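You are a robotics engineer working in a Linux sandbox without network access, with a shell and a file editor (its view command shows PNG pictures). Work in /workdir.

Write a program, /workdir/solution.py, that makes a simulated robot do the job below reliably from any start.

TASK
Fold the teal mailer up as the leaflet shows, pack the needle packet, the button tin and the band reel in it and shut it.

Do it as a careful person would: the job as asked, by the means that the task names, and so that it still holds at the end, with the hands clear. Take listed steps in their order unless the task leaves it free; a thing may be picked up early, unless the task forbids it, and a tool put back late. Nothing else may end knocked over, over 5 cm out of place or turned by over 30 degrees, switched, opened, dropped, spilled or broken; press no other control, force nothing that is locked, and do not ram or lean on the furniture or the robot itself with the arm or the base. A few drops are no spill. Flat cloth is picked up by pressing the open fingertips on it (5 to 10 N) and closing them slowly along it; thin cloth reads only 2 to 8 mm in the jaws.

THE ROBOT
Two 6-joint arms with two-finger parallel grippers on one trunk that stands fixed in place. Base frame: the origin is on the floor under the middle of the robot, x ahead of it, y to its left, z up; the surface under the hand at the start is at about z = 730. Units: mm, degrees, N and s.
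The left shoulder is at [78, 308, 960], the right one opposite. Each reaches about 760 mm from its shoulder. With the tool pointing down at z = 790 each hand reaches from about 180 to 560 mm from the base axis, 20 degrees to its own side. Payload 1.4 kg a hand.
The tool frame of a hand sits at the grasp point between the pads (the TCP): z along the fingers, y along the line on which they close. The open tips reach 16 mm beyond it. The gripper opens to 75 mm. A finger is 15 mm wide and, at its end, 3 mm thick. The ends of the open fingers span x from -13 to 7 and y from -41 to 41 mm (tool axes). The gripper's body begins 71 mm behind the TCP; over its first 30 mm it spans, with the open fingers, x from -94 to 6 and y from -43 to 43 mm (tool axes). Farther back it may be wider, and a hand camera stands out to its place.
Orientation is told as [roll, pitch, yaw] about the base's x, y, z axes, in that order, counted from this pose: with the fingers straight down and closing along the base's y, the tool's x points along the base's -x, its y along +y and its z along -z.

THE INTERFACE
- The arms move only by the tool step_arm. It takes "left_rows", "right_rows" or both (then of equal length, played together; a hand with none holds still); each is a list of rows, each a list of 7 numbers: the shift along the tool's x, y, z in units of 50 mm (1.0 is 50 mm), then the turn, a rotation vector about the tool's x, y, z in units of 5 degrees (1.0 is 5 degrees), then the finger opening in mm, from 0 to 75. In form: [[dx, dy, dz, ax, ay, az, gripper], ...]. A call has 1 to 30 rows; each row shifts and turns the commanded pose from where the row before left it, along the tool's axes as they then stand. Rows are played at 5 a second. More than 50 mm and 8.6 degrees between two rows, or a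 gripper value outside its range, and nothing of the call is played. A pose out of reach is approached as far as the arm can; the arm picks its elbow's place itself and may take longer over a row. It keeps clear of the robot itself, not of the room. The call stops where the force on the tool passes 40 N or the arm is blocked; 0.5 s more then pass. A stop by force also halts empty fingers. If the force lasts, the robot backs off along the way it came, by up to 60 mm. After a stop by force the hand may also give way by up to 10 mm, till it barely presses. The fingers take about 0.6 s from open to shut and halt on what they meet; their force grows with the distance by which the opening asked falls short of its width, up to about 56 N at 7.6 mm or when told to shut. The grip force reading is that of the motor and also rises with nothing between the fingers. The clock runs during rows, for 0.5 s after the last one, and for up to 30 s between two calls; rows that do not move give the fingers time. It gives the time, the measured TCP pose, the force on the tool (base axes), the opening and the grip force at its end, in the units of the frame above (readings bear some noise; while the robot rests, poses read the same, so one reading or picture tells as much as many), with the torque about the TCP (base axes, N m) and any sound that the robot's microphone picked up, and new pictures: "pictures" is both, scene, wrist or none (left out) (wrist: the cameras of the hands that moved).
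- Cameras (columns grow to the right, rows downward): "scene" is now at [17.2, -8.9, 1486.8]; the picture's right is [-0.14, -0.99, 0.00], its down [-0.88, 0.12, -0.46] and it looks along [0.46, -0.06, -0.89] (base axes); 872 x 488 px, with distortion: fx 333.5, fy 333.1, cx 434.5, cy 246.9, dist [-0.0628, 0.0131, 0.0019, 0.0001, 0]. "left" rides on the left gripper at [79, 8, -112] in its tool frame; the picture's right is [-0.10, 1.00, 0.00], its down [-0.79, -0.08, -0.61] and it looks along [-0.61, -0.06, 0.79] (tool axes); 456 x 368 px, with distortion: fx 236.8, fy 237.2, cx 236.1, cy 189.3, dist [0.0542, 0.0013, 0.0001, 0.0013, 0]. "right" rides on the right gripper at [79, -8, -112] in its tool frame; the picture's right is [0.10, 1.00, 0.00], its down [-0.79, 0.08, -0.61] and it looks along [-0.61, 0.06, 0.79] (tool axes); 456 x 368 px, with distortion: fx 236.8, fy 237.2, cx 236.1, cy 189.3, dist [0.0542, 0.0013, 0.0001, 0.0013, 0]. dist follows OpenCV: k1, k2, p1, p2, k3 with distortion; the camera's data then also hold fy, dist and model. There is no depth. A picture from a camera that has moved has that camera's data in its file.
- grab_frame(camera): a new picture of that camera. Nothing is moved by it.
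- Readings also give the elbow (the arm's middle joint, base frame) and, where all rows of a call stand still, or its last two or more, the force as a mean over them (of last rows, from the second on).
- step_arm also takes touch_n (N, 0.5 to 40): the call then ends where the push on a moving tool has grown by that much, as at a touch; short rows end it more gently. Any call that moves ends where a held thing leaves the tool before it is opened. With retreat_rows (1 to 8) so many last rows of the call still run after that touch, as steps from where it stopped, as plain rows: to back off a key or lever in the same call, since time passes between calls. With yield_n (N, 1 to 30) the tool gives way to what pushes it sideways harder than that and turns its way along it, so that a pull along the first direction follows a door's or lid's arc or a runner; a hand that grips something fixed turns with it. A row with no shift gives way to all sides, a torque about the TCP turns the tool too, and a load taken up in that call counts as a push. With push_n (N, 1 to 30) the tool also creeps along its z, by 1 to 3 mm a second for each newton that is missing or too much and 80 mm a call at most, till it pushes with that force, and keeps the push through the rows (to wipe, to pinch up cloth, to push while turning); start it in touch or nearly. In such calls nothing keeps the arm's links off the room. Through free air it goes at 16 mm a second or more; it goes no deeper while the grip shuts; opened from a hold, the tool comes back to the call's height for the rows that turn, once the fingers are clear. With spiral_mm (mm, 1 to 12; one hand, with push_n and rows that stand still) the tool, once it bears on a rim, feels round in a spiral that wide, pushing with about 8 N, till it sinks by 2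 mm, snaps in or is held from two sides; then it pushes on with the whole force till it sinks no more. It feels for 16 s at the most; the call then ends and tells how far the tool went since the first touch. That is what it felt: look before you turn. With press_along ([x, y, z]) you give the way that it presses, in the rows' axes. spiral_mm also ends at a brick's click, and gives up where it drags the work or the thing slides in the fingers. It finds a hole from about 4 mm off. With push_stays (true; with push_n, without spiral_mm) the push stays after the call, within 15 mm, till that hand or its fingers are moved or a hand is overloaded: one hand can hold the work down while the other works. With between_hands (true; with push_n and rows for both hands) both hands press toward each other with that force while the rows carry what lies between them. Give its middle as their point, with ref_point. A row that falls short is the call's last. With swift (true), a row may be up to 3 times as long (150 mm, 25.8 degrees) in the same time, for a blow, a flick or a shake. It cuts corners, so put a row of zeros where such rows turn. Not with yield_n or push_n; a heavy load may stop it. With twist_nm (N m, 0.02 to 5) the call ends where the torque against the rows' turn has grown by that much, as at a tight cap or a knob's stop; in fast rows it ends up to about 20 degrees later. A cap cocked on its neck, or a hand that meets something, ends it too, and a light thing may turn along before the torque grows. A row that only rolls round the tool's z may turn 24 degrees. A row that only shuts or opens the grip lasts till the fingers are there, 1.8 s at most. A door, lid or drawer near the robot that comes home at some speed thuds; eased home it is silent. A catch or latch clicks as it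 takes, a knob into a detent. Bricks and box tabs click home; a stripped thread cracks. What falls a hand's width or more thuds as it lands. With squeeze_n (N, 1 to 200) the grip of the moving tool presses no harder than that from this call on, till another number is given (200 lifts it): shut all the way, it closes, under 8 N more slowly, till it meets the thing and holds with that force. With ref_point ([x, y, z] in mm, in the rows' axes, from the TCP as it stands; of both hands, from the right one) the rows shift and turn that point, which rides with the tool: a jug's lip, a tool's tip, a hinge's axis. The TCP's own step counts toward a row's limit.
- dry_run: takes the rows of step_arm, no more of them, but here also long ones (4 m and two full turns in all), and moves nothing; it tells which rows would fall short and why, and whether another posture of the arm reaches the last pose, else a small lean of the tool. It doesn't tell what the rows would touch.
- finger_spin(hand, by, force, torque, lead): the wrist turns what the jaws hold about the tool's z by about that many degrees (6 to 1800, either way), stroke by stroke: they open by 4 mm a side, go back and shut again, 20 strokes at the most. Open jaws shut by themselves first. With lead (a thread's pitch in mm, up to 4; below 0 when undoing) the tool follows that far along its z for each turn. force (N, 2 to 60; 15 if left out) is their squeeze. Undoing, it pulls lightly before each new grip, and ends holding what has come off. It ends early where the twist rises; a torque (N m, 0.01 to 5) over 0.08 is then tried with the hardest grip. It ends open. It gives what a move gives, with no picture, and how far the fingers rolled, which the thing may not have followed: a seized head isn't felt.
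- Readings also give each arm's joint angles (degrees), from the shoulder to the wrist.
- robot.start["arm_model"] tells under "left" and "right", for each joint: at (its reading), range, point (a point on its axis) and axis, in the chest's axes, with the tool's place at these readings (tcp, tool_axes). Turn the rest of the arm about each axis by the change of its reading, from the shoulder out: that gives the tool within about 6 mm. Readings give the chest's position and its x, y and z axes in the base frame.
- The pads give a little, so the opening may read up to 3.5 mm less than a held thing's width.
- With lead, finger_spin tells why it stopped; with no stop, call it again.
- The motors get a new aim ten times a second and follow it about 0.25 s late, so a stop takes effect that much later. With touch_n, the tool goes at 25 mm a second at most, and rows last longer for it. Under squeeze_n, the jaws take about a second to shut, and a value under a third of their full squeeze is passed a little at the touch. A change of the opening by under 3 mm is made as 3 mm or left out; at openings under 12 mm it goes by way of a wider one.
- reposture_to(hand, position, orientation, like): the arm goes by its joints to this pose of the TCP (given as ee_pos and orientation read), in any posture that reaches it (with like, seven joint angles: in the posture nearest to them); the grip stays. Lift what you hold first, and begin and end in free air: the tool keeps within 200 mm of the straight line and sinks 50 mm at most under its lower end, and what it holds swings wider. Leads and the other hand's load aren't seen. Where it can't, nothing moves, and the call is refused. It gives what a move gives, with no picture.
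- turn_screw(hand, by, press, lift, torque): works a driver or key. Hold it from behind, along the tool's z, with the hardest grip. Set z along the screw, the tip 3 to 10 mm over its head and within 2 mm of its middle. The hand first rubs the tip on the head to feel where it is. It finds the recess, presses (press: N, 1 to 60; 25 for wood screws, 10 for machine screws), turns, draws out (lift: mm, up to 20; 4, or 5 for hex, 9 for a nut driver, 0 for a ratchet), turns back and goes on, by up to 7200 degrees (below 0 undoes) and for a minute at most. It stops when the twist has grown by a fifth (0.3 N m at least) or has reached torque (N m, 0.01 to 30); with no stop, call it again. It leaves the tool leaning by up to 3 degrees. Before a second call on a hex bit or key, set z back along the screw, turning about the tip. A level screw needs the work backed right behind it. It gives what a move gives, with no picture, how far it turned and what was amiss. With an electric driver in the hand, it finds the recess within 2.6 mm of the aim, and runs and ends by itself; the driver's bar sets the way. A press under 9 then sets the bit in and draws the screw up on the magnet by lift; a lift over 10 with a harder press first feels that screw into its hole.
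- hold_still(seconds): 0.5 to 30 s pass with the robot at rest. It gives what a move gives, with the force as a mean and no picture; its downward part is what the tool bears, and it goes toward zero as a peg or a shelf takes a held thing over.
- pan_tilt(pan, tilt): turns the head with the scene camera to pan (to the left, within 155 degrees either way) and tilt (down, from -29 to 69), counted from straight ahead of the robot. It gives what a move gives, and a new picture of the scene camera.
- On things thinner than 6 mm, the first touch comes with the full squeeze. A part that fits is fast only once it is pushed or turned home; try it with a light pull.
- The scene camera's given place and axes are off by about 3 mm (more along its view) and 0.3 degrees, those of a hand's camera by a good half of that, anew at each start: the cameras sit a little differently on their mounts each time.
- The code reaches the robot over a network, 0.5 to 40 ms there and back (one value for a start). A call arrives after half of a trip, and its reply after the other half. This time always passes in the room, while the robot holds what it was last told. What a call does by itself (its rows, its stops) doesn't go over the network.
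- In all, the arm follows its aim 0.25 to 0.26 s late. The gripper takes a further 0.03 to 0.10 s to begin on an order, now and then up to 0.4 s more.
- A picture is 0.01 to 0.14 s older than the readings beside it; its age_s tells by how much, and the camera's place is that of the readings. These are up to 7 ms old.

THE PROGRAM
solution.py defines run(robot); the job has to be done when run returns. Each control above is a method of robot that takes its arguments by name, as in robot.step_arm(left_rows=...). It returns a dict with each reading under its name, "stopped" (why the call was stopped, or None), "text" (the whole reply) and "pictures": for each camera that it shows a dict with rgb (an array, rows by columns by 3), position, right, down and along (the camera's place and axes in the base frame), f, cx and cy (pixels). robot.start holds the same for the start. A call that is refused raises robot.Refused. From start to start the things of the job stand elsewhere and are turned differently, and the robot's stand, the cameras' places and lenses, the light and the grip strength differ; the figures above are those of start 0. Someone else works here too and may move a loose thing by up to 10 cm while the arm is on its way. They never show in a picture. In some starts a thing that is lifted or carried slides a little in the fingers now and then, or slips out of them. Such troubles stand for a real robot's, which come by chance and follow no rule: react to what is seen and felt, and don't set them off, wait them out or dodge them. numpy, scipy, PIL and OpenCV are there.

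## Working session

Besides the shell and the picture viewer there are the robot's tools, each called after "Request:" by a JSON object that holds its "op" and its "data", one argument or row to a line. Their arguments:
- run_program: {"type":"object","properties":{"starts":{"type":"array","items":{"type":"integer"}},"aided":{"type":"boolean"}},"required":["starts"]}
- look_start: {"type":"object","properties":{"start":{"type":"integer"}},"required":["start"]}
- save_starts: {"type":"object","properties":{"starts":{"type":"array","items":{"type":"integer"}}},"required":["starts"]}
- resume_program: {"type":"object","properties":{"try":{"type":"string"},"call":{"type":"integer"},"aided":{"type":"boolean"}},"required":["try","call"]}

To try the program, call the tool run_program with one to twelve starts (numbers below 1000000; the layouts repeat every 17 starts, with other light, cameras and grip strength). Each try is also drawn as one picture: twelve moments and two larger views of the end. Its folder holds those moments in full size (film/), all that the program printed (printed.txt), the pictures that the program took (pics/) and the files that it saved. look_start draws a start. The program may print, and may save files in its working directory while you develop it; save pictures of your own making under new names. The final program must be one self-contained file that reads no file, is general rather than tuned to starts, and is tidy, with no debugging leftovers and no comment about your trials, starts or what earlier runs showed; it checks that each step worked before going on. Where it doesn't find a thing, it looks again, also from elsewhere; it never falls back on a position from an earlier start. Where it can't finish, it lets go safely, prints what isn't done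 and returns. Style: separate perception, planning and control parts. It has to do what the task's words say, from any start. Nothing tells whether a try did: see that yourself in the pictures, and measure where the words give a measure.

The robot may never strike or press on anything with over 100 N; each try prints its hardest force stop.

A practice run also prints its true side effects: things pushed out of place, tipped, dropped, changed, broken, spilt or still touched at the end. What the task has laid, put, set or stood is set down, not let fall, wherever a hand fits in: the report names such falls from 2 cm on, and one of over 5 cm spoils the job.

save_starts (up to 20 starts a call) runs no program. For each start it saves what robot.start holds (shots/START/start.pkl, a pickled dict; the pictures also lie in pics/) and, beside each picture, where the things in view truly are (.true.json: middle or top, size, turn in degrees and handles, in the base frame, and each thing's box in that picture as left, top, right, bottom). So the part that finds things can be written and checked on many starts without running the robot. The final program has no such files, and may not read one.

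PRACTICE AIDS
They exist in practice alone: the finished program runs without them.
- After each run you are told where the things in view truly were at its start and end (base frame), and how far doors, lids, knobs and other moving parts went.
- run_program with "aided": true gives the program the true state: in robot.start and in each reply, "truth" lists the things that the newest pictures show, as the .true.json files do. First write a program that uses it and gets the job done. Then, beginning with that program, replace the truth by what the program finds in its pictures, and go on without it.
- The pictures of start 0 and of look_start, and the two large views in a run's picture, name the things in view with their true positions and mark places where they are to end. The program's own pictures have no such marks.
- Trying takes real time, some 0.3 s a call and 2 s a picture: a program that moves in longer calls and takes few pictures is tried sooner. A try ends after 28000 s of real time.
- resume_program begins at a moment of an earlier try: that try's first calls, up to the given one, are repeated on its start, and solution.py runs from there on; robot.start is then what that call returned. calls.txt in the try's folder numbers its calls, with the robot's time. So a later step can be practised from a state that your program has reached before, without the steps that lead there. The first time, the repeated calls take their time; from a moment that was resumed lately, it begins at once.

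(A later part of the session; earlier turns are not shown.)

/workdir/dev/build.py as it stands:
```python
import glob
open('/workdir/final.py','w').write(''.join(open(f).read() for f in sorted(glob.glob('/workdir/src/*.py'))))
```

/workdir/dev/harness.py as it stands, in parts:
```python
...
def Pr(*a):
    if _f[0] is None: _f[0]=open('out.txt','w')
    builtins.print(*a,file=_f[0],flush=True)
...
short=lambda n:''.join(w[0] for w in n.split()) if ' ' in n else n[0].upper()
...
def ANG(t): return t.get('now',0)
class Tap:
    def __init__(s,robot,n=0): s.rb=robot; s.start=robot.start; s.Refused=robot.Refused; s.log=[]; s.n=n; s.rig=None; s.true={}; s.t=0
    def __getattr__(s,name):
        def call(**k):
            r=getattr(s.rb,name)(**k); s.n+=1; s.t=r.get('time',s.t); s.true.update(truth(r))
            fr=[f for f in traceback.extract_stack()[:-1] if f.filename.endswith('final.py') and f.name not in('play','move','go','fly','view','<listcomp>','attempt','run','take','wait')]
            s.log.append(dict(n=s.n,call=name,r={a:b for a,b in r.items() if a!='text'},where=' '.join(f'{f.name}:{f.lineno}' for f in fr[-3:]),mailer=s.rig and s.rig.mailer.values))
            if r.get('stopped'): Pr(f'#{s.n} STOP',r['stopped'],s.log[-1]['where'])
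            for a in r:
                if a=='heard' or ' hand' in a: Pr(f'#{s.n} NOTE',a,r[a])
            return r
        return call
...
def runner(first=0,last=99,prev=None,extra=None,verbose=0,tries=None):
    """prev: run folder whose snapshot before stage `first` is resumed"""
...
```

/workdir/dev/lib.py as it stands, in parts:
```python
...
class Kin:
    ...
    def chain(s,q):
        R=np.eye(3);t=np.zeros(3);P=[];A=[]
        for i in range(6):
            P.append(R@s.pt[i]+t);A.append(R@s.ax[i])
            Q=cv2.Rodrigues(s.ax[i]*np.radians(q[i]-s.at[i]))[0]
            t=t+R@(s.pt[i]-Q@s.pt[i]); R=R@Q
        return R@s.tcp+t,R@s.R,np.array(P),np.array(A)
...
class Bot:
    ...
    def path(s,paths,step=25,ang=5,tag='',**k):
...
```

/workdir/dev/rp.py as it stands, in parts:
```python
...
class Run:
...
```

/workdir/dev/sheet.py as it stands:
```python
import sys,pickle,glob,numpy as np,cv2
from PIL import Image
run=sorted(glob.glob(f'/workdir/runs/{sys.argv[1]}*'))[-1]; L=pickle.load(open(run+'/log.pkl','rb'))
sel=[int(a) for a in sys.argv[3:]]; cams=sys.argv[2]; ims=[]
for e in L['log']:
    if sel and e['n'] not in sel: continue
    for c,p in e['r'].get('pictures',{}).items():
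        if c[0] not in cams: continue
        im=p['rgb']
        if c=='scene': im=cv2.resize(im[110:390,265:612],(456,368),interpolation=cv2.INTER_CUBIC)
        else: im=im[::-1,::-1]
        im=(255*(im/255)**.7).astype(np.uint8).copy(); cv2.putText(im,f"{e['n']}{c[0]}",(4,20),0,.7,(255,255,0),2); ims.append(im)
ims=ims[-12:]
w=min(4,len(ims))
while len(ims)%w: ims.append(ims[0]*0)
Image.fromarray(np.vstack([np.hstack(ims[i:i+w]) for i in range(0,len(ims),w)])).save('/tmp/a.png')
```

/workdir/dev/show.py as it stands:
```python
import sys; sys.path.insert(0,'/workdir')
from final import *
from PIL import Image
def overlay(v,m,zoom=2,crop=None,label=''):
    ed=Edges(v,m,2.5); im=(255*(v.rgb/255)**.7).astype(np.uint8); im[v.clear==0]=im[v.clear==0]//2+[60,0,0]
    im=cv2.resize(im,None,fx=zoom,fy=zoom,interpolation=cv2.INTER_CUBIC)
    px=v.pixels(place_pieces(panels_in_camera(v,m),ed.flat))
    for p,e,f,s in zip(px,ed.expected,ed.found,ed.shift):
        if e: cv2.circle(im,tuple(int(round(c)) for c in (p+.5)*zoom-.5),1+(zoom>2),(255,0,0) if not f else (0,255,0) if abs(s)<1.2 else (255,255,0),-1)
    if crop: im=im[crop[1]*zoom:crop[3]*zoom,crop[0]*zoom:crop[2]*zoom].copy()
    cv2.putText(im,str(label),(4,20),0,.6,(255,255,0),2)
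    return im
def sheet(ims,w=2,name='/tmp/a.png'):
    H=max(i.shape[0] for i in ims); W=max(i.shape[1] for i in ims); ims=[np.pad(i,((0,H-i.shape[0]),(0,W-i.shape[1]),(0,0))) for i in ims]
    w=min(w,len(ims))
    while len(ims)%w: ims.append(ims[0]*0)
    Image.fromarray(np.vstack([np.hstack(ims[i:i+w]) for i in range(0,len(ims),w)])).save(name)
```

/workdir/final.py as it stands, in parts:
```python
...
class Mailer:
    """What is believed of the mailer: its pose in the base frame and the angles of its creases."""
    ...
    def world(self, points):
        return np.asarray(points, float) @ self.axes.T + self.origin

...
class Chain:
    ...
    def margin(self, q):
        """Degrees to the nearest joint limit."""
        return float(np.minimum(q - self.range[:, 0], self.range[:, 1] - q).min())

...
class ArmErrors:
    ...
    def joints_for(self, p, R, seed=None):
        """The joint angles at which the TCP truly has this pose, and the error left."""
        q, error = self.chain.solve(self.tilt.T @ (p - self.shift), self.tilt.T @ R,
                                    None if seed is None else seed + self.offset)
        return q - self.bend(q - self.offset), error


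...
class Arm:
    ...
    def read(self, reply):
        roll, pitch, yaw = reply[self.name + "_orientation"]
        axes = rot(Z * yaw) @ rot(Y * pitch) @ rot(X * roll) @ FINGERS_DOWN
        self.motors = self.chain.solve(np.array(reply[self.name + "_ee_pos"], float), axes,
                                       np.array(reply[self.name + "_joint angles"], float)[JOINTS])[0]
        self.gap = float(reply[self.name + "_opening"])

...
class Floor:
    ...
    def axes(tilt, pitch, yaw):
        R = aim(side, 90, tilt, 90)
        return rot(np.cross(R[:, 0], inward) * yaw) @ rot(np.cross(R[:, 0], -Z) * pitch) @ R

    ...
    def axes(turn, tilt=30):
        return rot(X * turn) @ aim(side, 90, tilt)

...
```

```bash
cd /workdir && python3 - <<'E'
import re
s=open('dev/harness.py').read()
s=s.replace("""            r=getattr(s.rb,name)(**k); s.n+=1;""","""            watch=name=='step_arm' and any(f.name in WATCH for f in traceback.extract_stack())
            if watch: k['pictures']='both'
            r=getattr(s.rb,name)(**k); s.n+=1;""")
s=s.replace("""            if r.get('stopped'): Pr(""","""            if watch:
                t=s.true; s.log[-1]['true']=dict(t)
                Pr(f"#{s.n} t={s.t:.0f} true ({t['x']:.0f},{t['y']:.0f},{t['yaw']:.0f}) tilt {t['tilt']:.0f}",' '.join(f"{short(n)}={t.get(n,np.nan):.0f}" for n in SHOW))
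            if r.get('stopped'): Pr(""")
s=s.replace("class Tap:","WATCH=set(); SHOW=['back','front','lid','tuck','left wing','right wing']\nclass Tap:")
open('dev/harness.py','w').write(s)
E
cat dev/mk.sh; cat dev/rp.py; cat dev/stub2.py
```

```text
#!/bin/bash
# mk.sh first last [prev] [tries]
cd /workdir; python3 dev/build.py
cat > solution.py <<F
import sys; sys.path.insert(0,'/workdir/dev')
from harness import *
run=runner($1,$2,prev=${3:-None},tries=${4:-None})
F
python3 -c "import solution" && echo built
"""offline views from a run's log"""
import sys,pickle,glob; sys.path.insert(0,'/workdir/dev'); sys.path.insert(0,'/workdir')
from show import *
import harness
np.set_printoptions(precision=1,suppress=True,linewidth=200)
CAM={v:k for k,v in NAME.items()}
class Run:
    def __init__(s,name,cal=None):
        s.dir=f'/workdir/runs/{name}'; L=pickle.load(open(s.dir+'/log.pkl','rb')); s.log=L['log']; s.start=L['start']
        sn=pickle.load(open((f'/workdir/runs/{cal}' if cal else s.dir)+'/snaps.pkl','rb')); s.job=pickle.loads(sn[max(sn)][1]); s.rig=s.job.rig
        s.by={e['n']:e for e in s.log}
    def truth(s,n):
        t={}
        for e in s.log:
            if e['n']<=n: t.update(harness.truth(e['r']))
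        return t
    def mailer(s,n): return Mailer(**{k:v for k,v in s.truth(n).items() if k in PANELS or k in('x','y','yaw')})
    def view(s,n,cam=None):
        e=s.by[n]; pics=e['r']['pictures']; cam=cam or next(iter(pics))
        st=[x['r'] for x in s.log if x['n']<=n and 'left_ee_pos' in x['r']][-1:] or [s.start]
        for a in s.rig.arms.values(): a.read(st[0]); a.restart()
        class R:
            def grab_frame(_,camera): return e['r']
        s.rig.robot=R(); return s.rig.view(CAM[cam])
    def moves(s,a,b):
        for e in s.log:
            if a<=e['n']<=b:
                print(e['n'],e['where'].split()[-1] if e['where'] else '',' | '.join(f"{NAME[h][0]} {p} e{d} F{f} o{g:.0f}" for h,(p,d,f,g) in e.get('info',{}).items()),*(e['r'].get('pictures') or []))
CROP=(290,120,580,370)
if __name__=='__main__':
    r=Run(sys.argv[1]); r.moves(int(sys.argv[2]),int(sys.argv[3]))
"""dry run of the whole job on ideal arms, with clearance warnings:  stub2.py first last start..."""
import sys,os,pickle,json,glob,traceback; sys.path.insert(0,'/workdir/dev'); sys.path.insert(0,'/workdir')
import final as F
from final import *
from scipy.spatial.transform import Rotation as Rot
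np.set_printoptions(precision=0,suppress=True,linewidth=200)
class Stub:
    class Refused(Exception): pass
    def __init__(s,start):
        s.start=start; s.r=dict(start); s.n=0; s.t=0; s.arms={h:Arm(start,h) for h in SIDES}; s.rig=None
    def step_arm(s,**k):
        r=dict(s.r); s.n+=1
        for h,a in s.arms.items():
            rows=k.get(a.name+'_rows',[])
            for w in rows:
                if norm(w[:3])>1 or norm(w[3:6])*5>8.6 or not 0<=w[6]<=75: raise s.Refused(f'call {s.n} {w}')
                r[a.name+'_opening']=max(w[6],2.5)
            q=s.rig.arms[h].goal+BACKLASH*s.rig.arms[h].slide; q=q+FLEX*(s.rig.arms[h].command-q); p,R=a.chain.pose(q)
            r[a.name+'_ee_pos']=list(p); r[a.name+'_orientation']=list(Rot.from_matrix(R@FINGERS_DOWN).as_euler('xyz',degrees=True)); r[a.name+'_joint angles']=np.insert(q,2,0)
        r['heard']='click, click'; s.t+=.5+.2*max(len(k.get(h+'_rows',[])) for h in('left','right')); r['time']=s.t; s.r=r; return r
    def grab_frame(s,**k): s.n+=1; return s.r
    hold_still=pan_tilt=grab_frame
def panel_gap(m,C,r):
    out={}; L=m.local(C)
    for (n,(R,t)),o in zip(panel_frames(m.folds).items(),OUTLINES):
        P=(L-t)@R; a=o[:,:2]; b=np.roll(a,-1,0); e=b-a; d=P[:,None,:2]-a; u=((d*e).sum(2)/(e*e).sum(1)).clip(0,1); dist=np.linalg.norm(d-u[...,None]*e,axis=2).min(1)
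        c=e[:,0]*d[...,1]-e[:,1]*d[...,0]; dist[(c>0).all(1)|(c<0).all(1)]=0; out[n]=(np.hypot(dist,P[:,2])-r-1.5)
    return out
SEEN={}; W=[None]; LOW=[]; ALL=int(os.environ.get('ALL',0))
def where(): return ' '.join(f'{f.name}:{f.lineno}' for f in [f for f in traceback.extract_stack() if f.filename.endswith('final.py') and f.name not in('play','move','go','fly','<listcomp>','attempt')][-2:])
mv=Rig.move; pl=Rig.play
def move(s,*a,**k): s.free=k.get('by_joints'); return mv(s,*a,**k)
def play(s,plan,*a):
    N=len(next(iter(plan.values()))); worst={}; job=W[0]
    def note(k,v,lim,i):
        if v<min(lim,worst.get(k,(999,))[0]): worst[k]=(round(v),f'{i}/{N}')
    for i in range(N) if W[1] else []:
        S={h:a_.errors.spheres(*(plan[h][i][:2] if h in plan else (a_.goal,a_.opening))) for h,a_ in s.arms.items()}
        note('arms',(np.linalg.norm(S[1][0][:,None]-S[-1][0],axis=2)-S[1][1][:,None]-S[-1][1]).min(),12,i)
        for h in plan:
            C,r=S[h]; n=NAME[h][0]+':'; note(n+'body',body_clearance(C,r),3,i); note(n+'leaflet',leaflet_clearance(C,r,job.foot),-5,i); note(n+'joint',s.arms[h].chain.margin(plan[h][i][0]),5,i)
            note(n+'table',(C[4:,2]-r[4:]).min()-730,1,i)
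            if not any(x in where() for x in('pick_up','park','pack','drag','carry','set_down')):
                low=C[:,2]-r<752
                if W[2]>1: LOW.append(np.c_[C[low,:2],r[low]])
                for t in job.things: note(n+t.kind,min(np.linalg.norm(C[low,:2]-t.place[:2],axis=1)-r[low],default=99)-t.radius,5,i)
            if s.free or ALL:
                k0=0 if s.free else 6
                for p,v in panel_gap(s.mailer,C[k0:],r[k0:]).items(): note(n+p,v.min(),8 if s.free else 3,i)
    if worst:
        e=SEEN.setdefault(where(),{})
        for k,v in worst.items():
            if v[0]<e.get(k,(999,))[0]: e[k]=(*v,W[3])
    return pl(s,plan,*a)
Rig.move=move; Rig.play=play; Rig.view=lambda s,c=0:None
OUT={('back',0,25):16,('back',0,50):27,('back',0,100):80,('front',0,20):5,('front',0,70):46}
class CH(list): key=None
_an=F.angles
def angles(*k):
    c=CH(_an(*k)); c.key=k; return c
F.angles=angles
def look(rig,*c,cameras=()):
    who=traceback.extract_stack()[-2].name; ch={}
    for x in c:
        if getattr(x,'key',None) in OUT: ch[x.key[0]]=OUT[x.key]
    if who=='finish_back_wall' and not ch: ch={'back':86,'left back ear':-15,'right back ear':-15}
    if who=='raise_front_wall' and len(c)>1 and len(c[1][0])>1: ch={'front':89,'left front ear':-25,'right front ear':-25,'back':79}
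    rig.mailer=rig.mailer.but(ch)
    return 0
_pack=F.pack
def pack(rig,thing,others,plan):
    _pack(rig,thing,others,plan); j=W[0]; j.all=[t for t in j.all if t is not thing]+[Thing(thing.kind,rig.mailer.world([plan[3]*45,0,0]),0)]
F.pack=pack
_park=F.park
def park(rig,thing,*a):
    new=_park(rig,thing,*a); j=W[0]
    if new: j.all=[new if t is thing else t for t in j.all]
    return new
F.park=park
F.look=look; F.check_grip=lambda *a:None
def seek(rig,kind,near,*a,**k): return min([t for t in W[0].things if t.kind==kind],key=lambda t:norm(t.place-near))
F.seek=seek; Job.find_things=lambda s:setattr(s,'things',[t for t in s.all if not any(norm(s.rig.mailer.world(o.place)-t.place)<20 for o in s.packed)])
def calibrate(s,count):
    for side in SIDES:
        for way in survey_poses(s.rig,side,s.foot,count,len(s.blanks)): s.rig.fly(side,*way,PAUSE,frame=ROOM)
        go_home(s.rig,side)
    s.blanks.append(0)
Job.calibrate=calibrate; Job.find_blank=lambda s:None
if os.path.exists('/workdir/dev/stub_more.py'): exec(open('/workdir/dev/stub_more.py').read())
FOOT=[695,707,703,659,631,719,700,700,599,635,750,747,650,763,695,755,719]
if __name__=='__main__':
    first,last=int(sys.argv[1]),int(sys.argv[2])
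    for st in map(int,sys.argv[3:]):
        s=Stub(pickle.load(open(f'/workdir/shots/{st}/start.pkl','rb'))); job=Job(Rig(s)); s.rig=job.rig
        T=json.load(open(glob.glob(f'/workdir/shots/{st}/**/*scene.true.json',recursive=True)[0])); T=T if isinstance(T,list) else T['things']; T={t['name']:t for t in T}
        m=T['teal mailer']; job.rig.mailer=Mailer(x=m['centre'][0],y=m['centre'][1],yaw=m['yaw']); job.foot=FOOT[st]; job.rig.work_pose=Mailer(x=float(np.clip(job.foot-225,378,412)),yaw=-90.)
        job.things=[Thing('packet' if n[0]=='n' else 'disc',np.r_[T[n]['centre'][:2],730],T[n]['yaw']) for n in('needle packet','band reel','button tin') if n in T]
        job.all=list(job.things)
        for i,(name,stage) in enumerate(job.stages()[:last+1]):
            W[:]=[job,i>=first,i,st]
            try: stage()
            except Failed as e: print(st,name,'FAILED',e,where(),' '.join(f'{f.name}:{f.lineno}' for f in traceback.extract_tb(e.__traceback__)[1:-3])); break
        print(st,s.n,round(s.t),end='; ')
    print()
    for k,v in SEEN.items(): print(k,' '.join(f'{a}={b[0]}@{b[1]}s{b[2]}' for a,b in v.items()))
    if LOW: pickle.dump(np.vstack(LOW),open('/tmp/low.pkl','wb'))
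```

```bash
cd /workdir && cat > dev/mk.sh <<'E'
#!/bin/bash
# mk.sh first last [prev] [tries] [watched functions]
cd /workdir; python3 dev/build.py
cat > solution.py <<F
import sys; sys.path.insert(0,'/workdir/dev')
from harness import *
WATCH.update('$5'.split())
run=runner($1,$2,prev=${3:-None},tries=${4:-None})
F
python3 -c "import solution" && echo built
E
dev/mk.sh 14 99 "'070_start3'" 1 shut_lid
```

```text
built
```

Request:
{"op": "resume_program", "data": {
  "try": "070_start3",
  "call": 556,
  "aided": true
}}

```text
start 3: the program ran to its end; ended at 1105 s after 32 calls; force stops 0; side effects: parcel is still touched; picture: runs/071_start3/film.png
truly, at the start (base frame, mm): teal mailer middle [383.0, 81.0, 731.0], turned -59.0 degrees; needle packet middle [554.0, -309.0, 738.0], turned -90.0 degrees; teal mailer inside top [387.0, 83.0, 733.0], turned -59.0 degrees; button tin middle [416.0, 369.0, 738.0], turned 20.0 degrees; band reel middle [426.0, -190.0, 738.0], turned 31.0 degrees; teal mailer right front ear middle [369.0, -60.0, 731.0], turned to -0.0 degrees (shut 90.0, open 0.0); teal mailer left outer wall middle [320.0, 188.0, 731.0], turned to -0.0 degrees (shut 90.0, open 0.0); teal mailer left front ear middle [253.0, 136.0, 731.0], turned to -0.0 degrees (shut 90.0, open 0.0); teal mailer front wall middle [310.0, 37.0, 731.0], turned to 0.0 degrees (shut 90.0, open 0.0); teal mailer left wall top middle [302.0, 218.0, 731.0], turned to 0.0 degrees (shut 90.0, open 0.0); teal mailer right outer wall middle [447.0, -27.0, 731.0], turned to -0.0 degrees (shut 90.0, open 0.0); teal mailer right wall top middle [465.0, -57.0, 731.0], turned to 0.0 degrees (shut 90.0, open 0.0); teal mailer left inner wall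 middle [284.0, 248.0, 731.0], turned to 0.0 degrees (shut 90.0, open 0.0); teal mailer right inner wall middle [482.0, -86.0, 731.0], turned to 0.0 degrees (shut 90.0, open 0.0); teal mailer left back ear middle [398.0, 222.0, 731.0], turned to 0.0 degrees (shut 90.0, open 0.0); teal mailer back wall middle [457.0, 125.0, 731.0], turned to -0.0 degrees (shut 90.0, open 0.0)
truly, at the end (base frame, mm): teal mailer middle [185.0, -10.0, 782.0], turned -78.0 degrees; needle packet middle [195.0, -8.0, 768.0], turned 0.0 degrees; teal mailer inside top [187.0, -10.0, 778.0], turned -78.0 degrees; band reel middle [205.0, -52.0, 757.0], turned 102.0 degrees; frame riser middle [315.0, 566.0, 737.0], turned 90.0 degrees; wing nut middle [385.0, 566.0, 739.0], turned 16.0 degrees; frame riser middle [315.0, 624.0, 737.0], turned 90.0 degrees; wing nut middle [385.0, 624.0, 739.0], turned 4.0 degrees; frame riser middle [315.0, 682.0, 737.0], turned 90.0 degrees; teal mailer right wall top middle [265.0, -86.0, 789.0], turned to 89.8 degrees (shut 90.0, open 0.0); wing nut middle [385.0, 682.0, 739.0], turned -8.0 degrees; teal mailer right outer wall middle [235.0, -95.0, 786.0], turned to 89.6 degrees (shut 90.0, open 0.0); teal mailer left lid wing middle [271.0, 90.0, 775.0], turned to 92.7 degrees (shut 90.0, open 0.0); heddle block middle [475.0, 665.0, 751.0], turned -84.0 degrees; teal mailer left wall top middle [228.0, 91.0, 786.0], turned to 82.5 degrees (shut 90.0, open 0.0); teal mailer right inner wall middle [234.0, -88.0, 786.0], turned to 89.6 degrees (shut 90.0, open 0.0)
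truly, parts that move: teal mailer right front ear turns from 90 (shut) to 0 (open) degrees: -0 at the start, -0 to 89.5 on the way, 89.5 at the end; teal mailer left outer wall turns from 90 (shut) to 0 (open) degrees: -0 at the start, -0 to 89.6 on the way, 89.6 at the end; teal mailer left front ear turns from 90 (shut) to 0 (open) degrees: -0 at the start, -0 to 89.5 on the way, 89.5 at the end; teal mailer front wall turns from 90 (shut) to 0 (open) degrees: 0 at the start, 0 to 90.1 on the way, 90.1 at the end; teal mailer left wall top turns from 90 (shut) to 0 (open) degrees: 0 at the start, 0 to 82.5 on the way, 82.5 at the end; teal mailer right outer wall turns from 90 (shut) to 0 (open) degrees: -0 at the start, -0 to 89.6 on the way, 89.6 at the end; teal mailer right wall top turns from 90 (shut) to 0 (open) degrees: 0 at the start, 0 to 89.9 on the way, 89.8 at the end; teal mailer left inner wall turns from 90 (shut) to 0 (open) degrees: 0 at the start, 0 to 97 on the way, 96.8 at the end
the mailer is not seen well enough; giving up
```

```bash
cd /workdir && cat runs/071_start3/out.txt | cut -c1-200 | head -40; python3 dev/rp.py 071_start3 560 586 | cut -c1-200; python3 dev/sheet.py 071_start3 s 564 567 568 569 570 571 572 574 575 576 577 578
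```

```text
== 14 shut the lid from #556 t=0
#560 inspect (394,1,-92) d(2,1,-0) L=1/nan T=68/nan rt=81/90 ri=98/90
#561 t=1052 true (392,0,-92) tilt 0 B=90 F=nan L=0 T=68 lw=93 rw=93
#562 approach (394,0,-92) d(2,0,0) rt=81/90 ri=98/90
#563 t=1053 true (392,0,-92) tilt 0 B=90 F=nan L=0 T=72 lw=93 rw=93
#564 t=1055 true (392,0,-92) tilt 0 B=91 F=90 L=9 T=85 lw=93 rw=93
#565 t=1060 true (392,0,-92) tilt 0 B=91 F=90 L=9 T=84 lw=93 rw=93
#566 t=1062 true (390,0,-92) tilt 0 B=91 F=90 L=7 T=80 lw=93 rw=93
#567 t=1063 true (361,0,-91) tilt 0 B=90 F=90 L=-0 T=96 lw=93 rw=93
#568 t=1064 true (359,-1,-90) tilt 0 B=90 F=90 L=6 T=79 lw=93 rw=93
#569 t=1065 true (358,-1,-90) tilt 0 B=91 F=90 L=10 T=73 lw=93 rw=93
#570 t=1066 true (360,-2,-88) tilt 0 B=91 F=90 L=12 T=80 lw=93 rw=93
#571 t=1068 true (360,-2,-88) tilt 0 B=91 F=90 L=18 T=81 lw=93 rw=93
#572 t=1069 true (360,-2,-88) tilt 0 B=91 F=90 L=25 T=82 lw=93 rw=93
#573 t=1071 true (360,-2,-88) tilt 0 B=91 F=90 L=25 T=81 lw=93 rw=93
#574 t=1072 true (362,-1,-88) tilt 15 B=89 F=90 L=54 T=74 lw=93 rw=93
#575 t=1074 true (363,-2,-88) tilt 21 B=89 F=90 L=40 T=74 lw=93 rw=93
#576 t=1076 true (185,-10,-78) tilt 85 B=89 F=90 L=21 T=67 lw=93 rw=93
#578 t=1087 true (185,-10,-78) tilt 85 B=90 F=90 L=21 T=67 lw=93 rw=93
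#579 t=1089 true (185,-10,-78) tilt 85 B=90 F=90 L=21 T=67 lw=93 rw=93
#583 inspect (394,0,-92) d(209,10,-14) L=90/21 T=88/67 rt=81/90 ri=98/90
#583 >>> the mailer is not seen well enough; giving up
Traceback (most recent call last):
  File "/workdir/dev/harness.py", line 75, in run
    snap(i); Pr(f'== {i} {name} from #{tap.n} t={tap.t:.0f}'); F.attempt(job.rig,stage,*([tries] if tries else [])); snap(i+1)
                                                               ~~~~~~~~~^^^^^^^^^^^^^^^^^^^^^^^^^^^^^^^^^^^^^^^^^^^
  File "/workdir/final.py", line 2119, in attempt
    raise Failed("no try is left")
final.Failed: no try is left

560 look:1227  right
561 approach:1258 l [-25.1  37.8 227.8] e[-0.1  0.2 -3.4] F[-0.4  0.   1.5] o75 scene left
562 look:1227  scene
563 shut_lid:1743 l [ 14.4  35.3 179.8] e[-0.6 -2.3  0.6] F[0.2 0.4 1. ] o75 scene left
564 shut_lid:1745 l [ 12.3 -28.3 138.3] e[-2.7  0.6 -8. ] F[-0.4  0.1  0.1] o75 scene left
565 shut_lid:1747 r [126.5  71.2  57.3] e[ 1.4 -0.8  2.3] F[-0.6  0.2 -0.4] o0 scene right
566 shut_lid:1748 r [26.9 58.  45. ] e[ 1.9 -0.9 -3. ] F[-1.   0.4 -0.5] o0 scene right
567 shut_lid:1751 l [ 12.9 -38.3 126.6] e[-2.1 13.6 -1. ] F[ 1.1 -1.2 -1.3] o63 | r [25.3 56.3 48.2] e[ 0.3 -2.5  0.3] F[-0.9  0.5 -0.3] o0 scene right left
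568 shut_lid:1751 l [ 15.1 -46.5 108.4] e[ 0.2  8.  -1.7] F[ 0.4 -1.  -0.4] o63 | r [26.2 53.7 48.3] e[ 1.1 -5.1  0.4] F[-0.6  0.1 -0.2] o0 scene right left
569 shut_lid:1751 l [ 15.7 -43.6 101.5] e[0.8 4.7 3.3] F[ 0.5 -0.5 -0.9] o57 | r [24.2 53.8 49.3] e[-0.9 -4.9  1.4] F[-0.  -0.2  0.2] o0 scene right left
570 shut_lid:1751 l [ 16.5 -29.1  97.4] e[ 1.6 10.1  7.4] F[ 1.4 -0.1 -3. ] o52 | r [24.9 52.8 50.5] e[-0.2 -5.9  2.6] F[-0.3 -0.   0.2] o0 scene right left
571 shut_lid:1751 l [ 16.3 -30.9  91.7] e[ 1.4 10.6 12.2] F[ 3.2  0.5 -6.9] o52 | r [25.1 56.1 51.7] e[-0.1 -2.5  3.8] F[-0.6  0.2  0.1] o0 scene right left
572 shut_lid:1751 l [ 16.9 -31.8  85.2] e[ 1.9 12.2 16.3] F[  8.    4.9 -16.3] o52 | r [23.7 58.1 52.1] e[-1.4 -0.5  4.3] F[-0.2  0.2  0.3] o0 scene right left
573 shut_lid:1753 r [135.2  79.6  55.1] e[ 0.2 -0.3  0.1] F[0.1 0.  0.3] o0 scene right
574 shut_lid:1754 l [ 19.   10.9 102.8] e[ 4.   7.3 16.8] F[  9.5   8.6 -17.7] o52 scene left
575 shut_lid:1755 l [ 19.2  30.9 108. ] e[ 4.3 30.  23.1] F[  5.6  -3.9 -11.6] o52 scene left
576 shut_lid:1756 l [-21.2 -38.9  22.4] e[-36.2 -23.  -43.2] F[ 0.8 -0.4  2.1] o59 scene left
577 shut_lid:1757 
578 lift_off:1272 l [ 12.  -44.9 126.7] e[-2.9  1.3 -5.4] F[-0.  -0.3  1.6] o59 scene left
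579 shut_lid:1759 r [179.8  39.6 100. ] e[-0.3 -0.3  0. ] F[0.2 0.2 0.7] o0 scene right
580 stand_by:1493 l [-252.4  -26.   136.1] e[-2.4 -1.   1.1] F[0.5 0.1 1.3] o75 | r [250.  -25.9 137.9] e[ 0.  -0.8  2.9] F[-0.8  0.8 -1.9] o75
581 look:1227  scene
582 look:1227  left
583 look:1227  right
584 withdraw:2094 l [-252.3  -26.2  136.1] e[-2.3 -1.1  1.1] F[0.5 0.1 1.3] o75 | r [250.2 -26.  137.6] e[ 0.2 -0.9  2.7] F[-0.7  0.7 -1.6] o75
585 withdraw:2098 l [-252.3  -26.2  136.1] e[-2.3 -1.1  1.1] F[0.5 0.1 1.3] o75 | r [250.2 -26.  137.6] e[ 0.2 -0.9  2.7] F[-0.7  0.7 -1.6] o75
586 withdraw:2104 l [-296.3  -39.3  208.2] e[-1.1 -2.1  1.2] F[0.1 0.  1.7] o75
```

View /tmp/a.png

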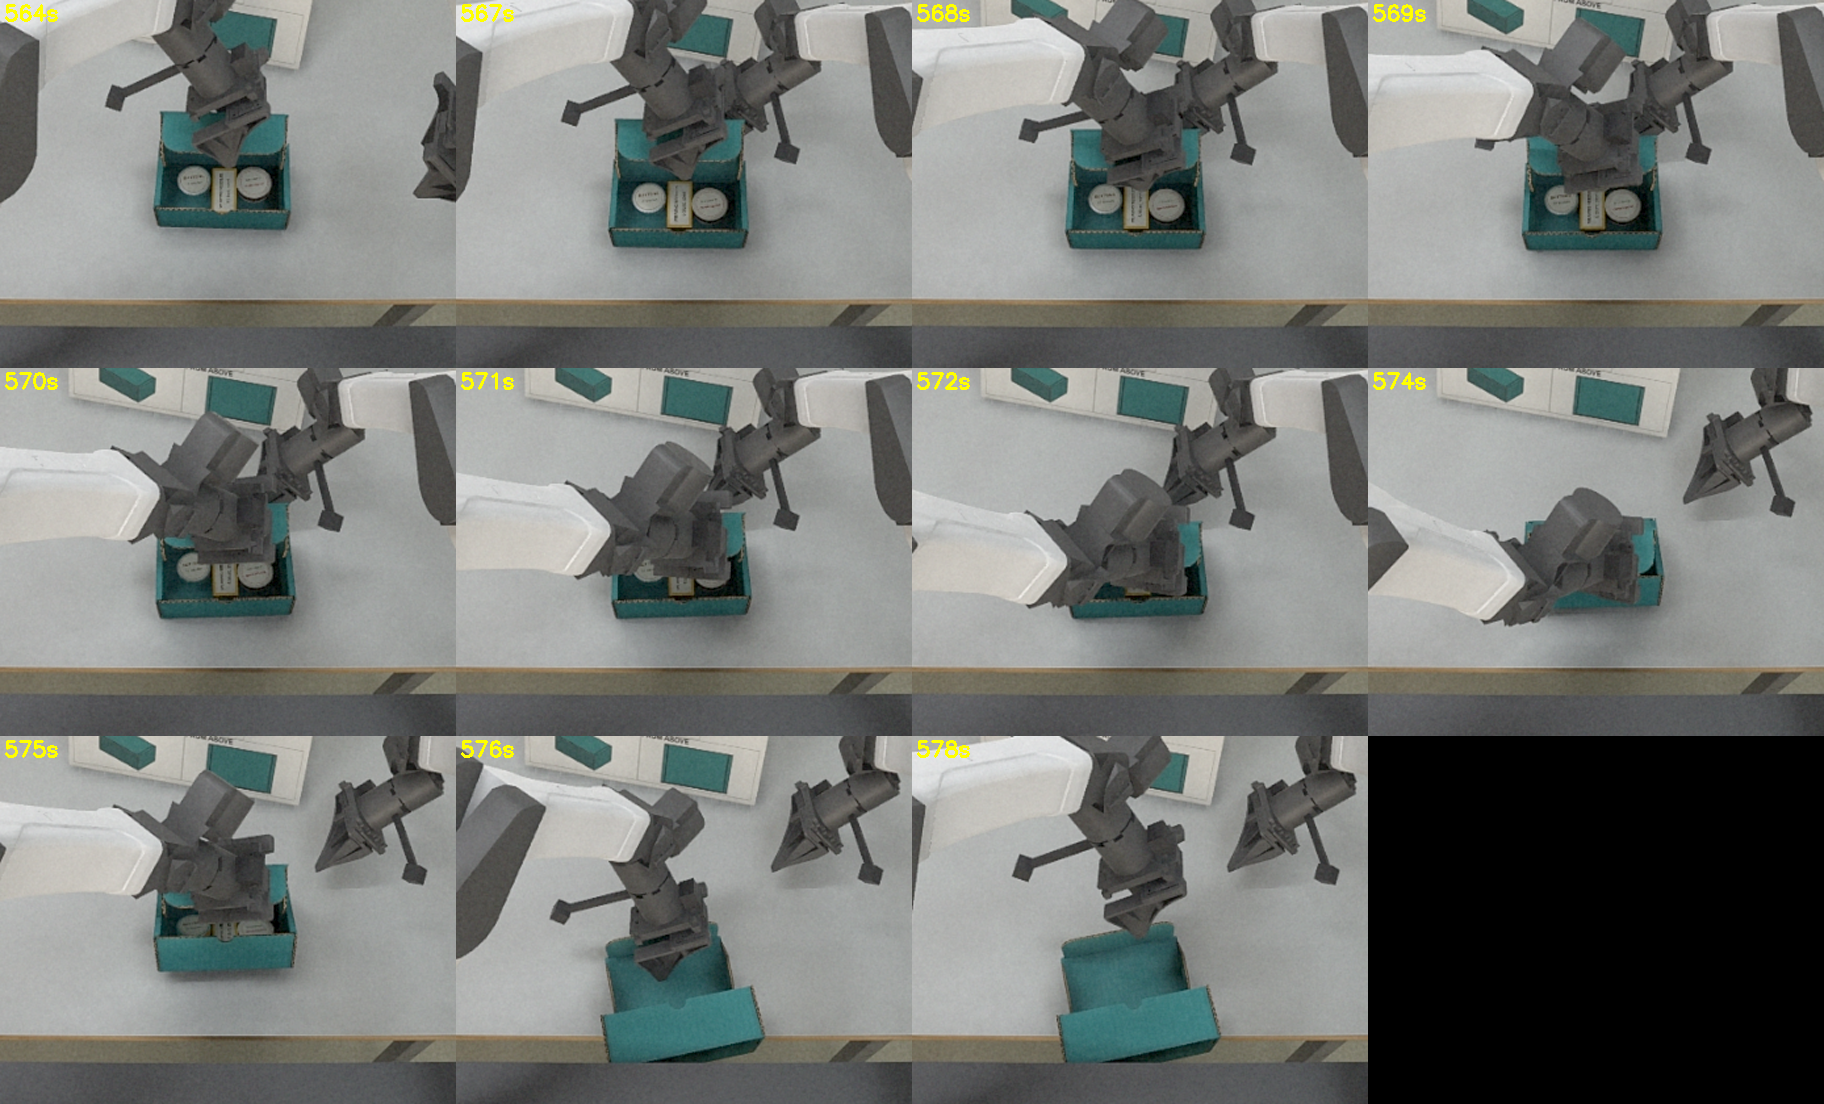

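```bash
cd /workdir && python3 dev/rp.py 070_start3 455 472 | cut -c1-200; cat > /tmp/r1.py <<'E'
import sys; sys.path.insert(0,'/workdir/dev'); sys.path.insert(0,'/workdir')
from rp import *
r=Run('070_start3'); rig=r.rig
for bx in (370,412):
  m=Mailer(x=bx,yaw=-90.)
  for side in (LEFT,RIGHT):
    for tilt in (35,45,55,65,75):
      for roll in (0,180):
        out=[]
        for L in (0,20,40,60,80):
            f={'back':90,'lid':L,'tuck':68}
            a,b=on(f,'tuck',0,221.5+18,1.5),on(f,'lid',0,221.5-18,1.5)
            R=m.axes@rot(X*(L-56))@aim(side,90,tilt,roll); p=m.world((a+b)/2)-R@[0,0,16]
            q,e=rig.arms[side].errors.joints_for(p,R,None)
            out.append(f"{rig.arms[side].chain.margin(q):4.0f}" if e<1 else '   x')
        if roll==0: print(bx,side,tilt,roll,*out,q)
E
python3 /tmp/r1.py
```

```text
455 approach:1258 r [116.   52.  220.9] e[ 1.1  0.5 -0.8] F[-0.5  0.1 -0.2] o50
456 look:1227  scene
457 hold_tuck:1662 r [ 51.6  50.5 196.7] e[ 1.6 -1.   1.2] F[-1.7  1.1 -0.8] o50
458 shut_on_card:1276 r [ 51.4  50.9 194.5] e[ 1.4 -0.6 -1. ] F[-0.9  0.5 -0.4] o2
459 hold_tuck:1664 r [ 51.4  50.9 194.5] e[ 1.4 -0.6 -1. ] F[-0.9  0.5 -0.4] o2
460 fold_tuck:1675 r [ 51.6  27.8 180.5] e[1.6 0.4 1.2] F[-1.7  1.5 -0. ] o2
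461 fold_tuck:1677 r [ 55.   19.4 186.2] e[ 3.   4.4 -0. ] F[ 0.1 -2.3 -2.5] o40
462 fold_tuck:1679 r [ 54.7  19.  186.9] e[ 3.   6.5 10.8] F[-1.3 -1.1 -4.8] o40
463 fold_tuck:1679 r [ 54.5  17.3 182.3] e[ 2.5  6.1 15.3] F[-2.9  0.6 -6.5] o40
464 fold_tuck:1679 r [ 54.1  17.9 167.4] e[2.4 4.7 9.9] F[-3.8  1.7 -6. ] o40
465 fold_tuck:1680 
466 fold_tuck:1682 r [126.5  -2.4 218.8] e[ 0.9 -0.7  2.6] F[-2.3  2.2 -0.4] o40
467 let_go_of_card:1283 l [-62.3  53.4 108.4] e[-1.6 -1.8 -4. ] F[-0.6 -0.6  1. ] o2
468 let_go_of_card:1284 l [-159.6   53.   144.6] e[-2.2 -2.2 -3.1] F[-0.2 -0.5  1.4] o42
469 stand_by:1493 l [-250.2  -26.5  135.2] e[-0.2 -1.5  0.3] F[-0.3 -0.2  2. ] o75 | r [250.  -26.5 135.8] e[ 0.  -1.5  0.8] F[-0.5  0.6 -1.4] o75
470 look:1227  scene
471 look:1227  left
472 look:1227  right
370 -1 35 0    x   -2   39   57   37 [ 50.8  15.4 138.2 -15.3  84.2 -45.1]
370 -1 45 0    x   14   43   49   30 [ 46.2  16.  145.1 -29.1  73.8 -47. ]
370 -1 55 0    x   26   35   42   25 [ 41.1  20.  150.1 -44.2  62.6 -47.6]
370 -1 65 0   12   19   28   35   22 [ 36.1  27.8 152.8 -61.2  51.1 -46.3]
370 -1 75 0    8   15   22   30    7 [ 31.5  39.1 152.8 -80.8  40.2 -41.8]
370 1 35 0    x    4   43   56   36 [ 52.4  14.3 139.5 -18.1  86.  -44. ]
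370 1 45 0    x   20   44   47   28 [ 47.7  14.6 146.5 -32.1  75.7 -46. ]
370 1 55 0  -14   27   36   40   23 [ 42.6  18.6 151.8 -47.6  64.5 -46.8]
370 1 65 0   13   20   29   33   20 [ 37.4  26.7 154.8 -65.1  53.  -45.6]
370 1 75 0    9   16   23   28    3 [ 32.7  38.4 154.9 -85.1  42.  -41.2]
412 -1 35 0    x    x   31   63   44 [ 45.2  20.2 131.  -12.3  80.5 -49.4]
412 -1 45 0    x   -3   43   54   38 [ 40.6  20.6 137.2 -24.7  69.7 -51.1]
412 -1 55 0    x   19   34   45   33 [ 35.9  24.  141.6 -37.9  58.4 -51.3]
412 -1 65 0    x   19   27   36   31 [ 31.4  30.3 144.  -52.7  47.1 -49.6]
412 -1 75 0    7   13   20   27   18 [ 27.4  39.6 144.  -70.3  36.3 -44.5]
412 1 35 0    x    x   36   65   42 [ 46.5  19.  132.6 -15.4  82.2 -48.5]
412 1 45 0    x    5   43   55   36 [ 41.9  19.3 139.  -28.   71.4 -50.2]
412 1 55 0    x   25   35   46   31 [ 37.1  22.6 143.6 -41.5  60.1 -50.5]
412 1 65 0   -0   19   28   37   29 [ 32.5  29.1 146.1 -56.7  48.7 -48.9]
412 1 75 0    8   14   21   29   13 [ 28.3  38.6 146.3 -74.7  37.9 -44. ]
```

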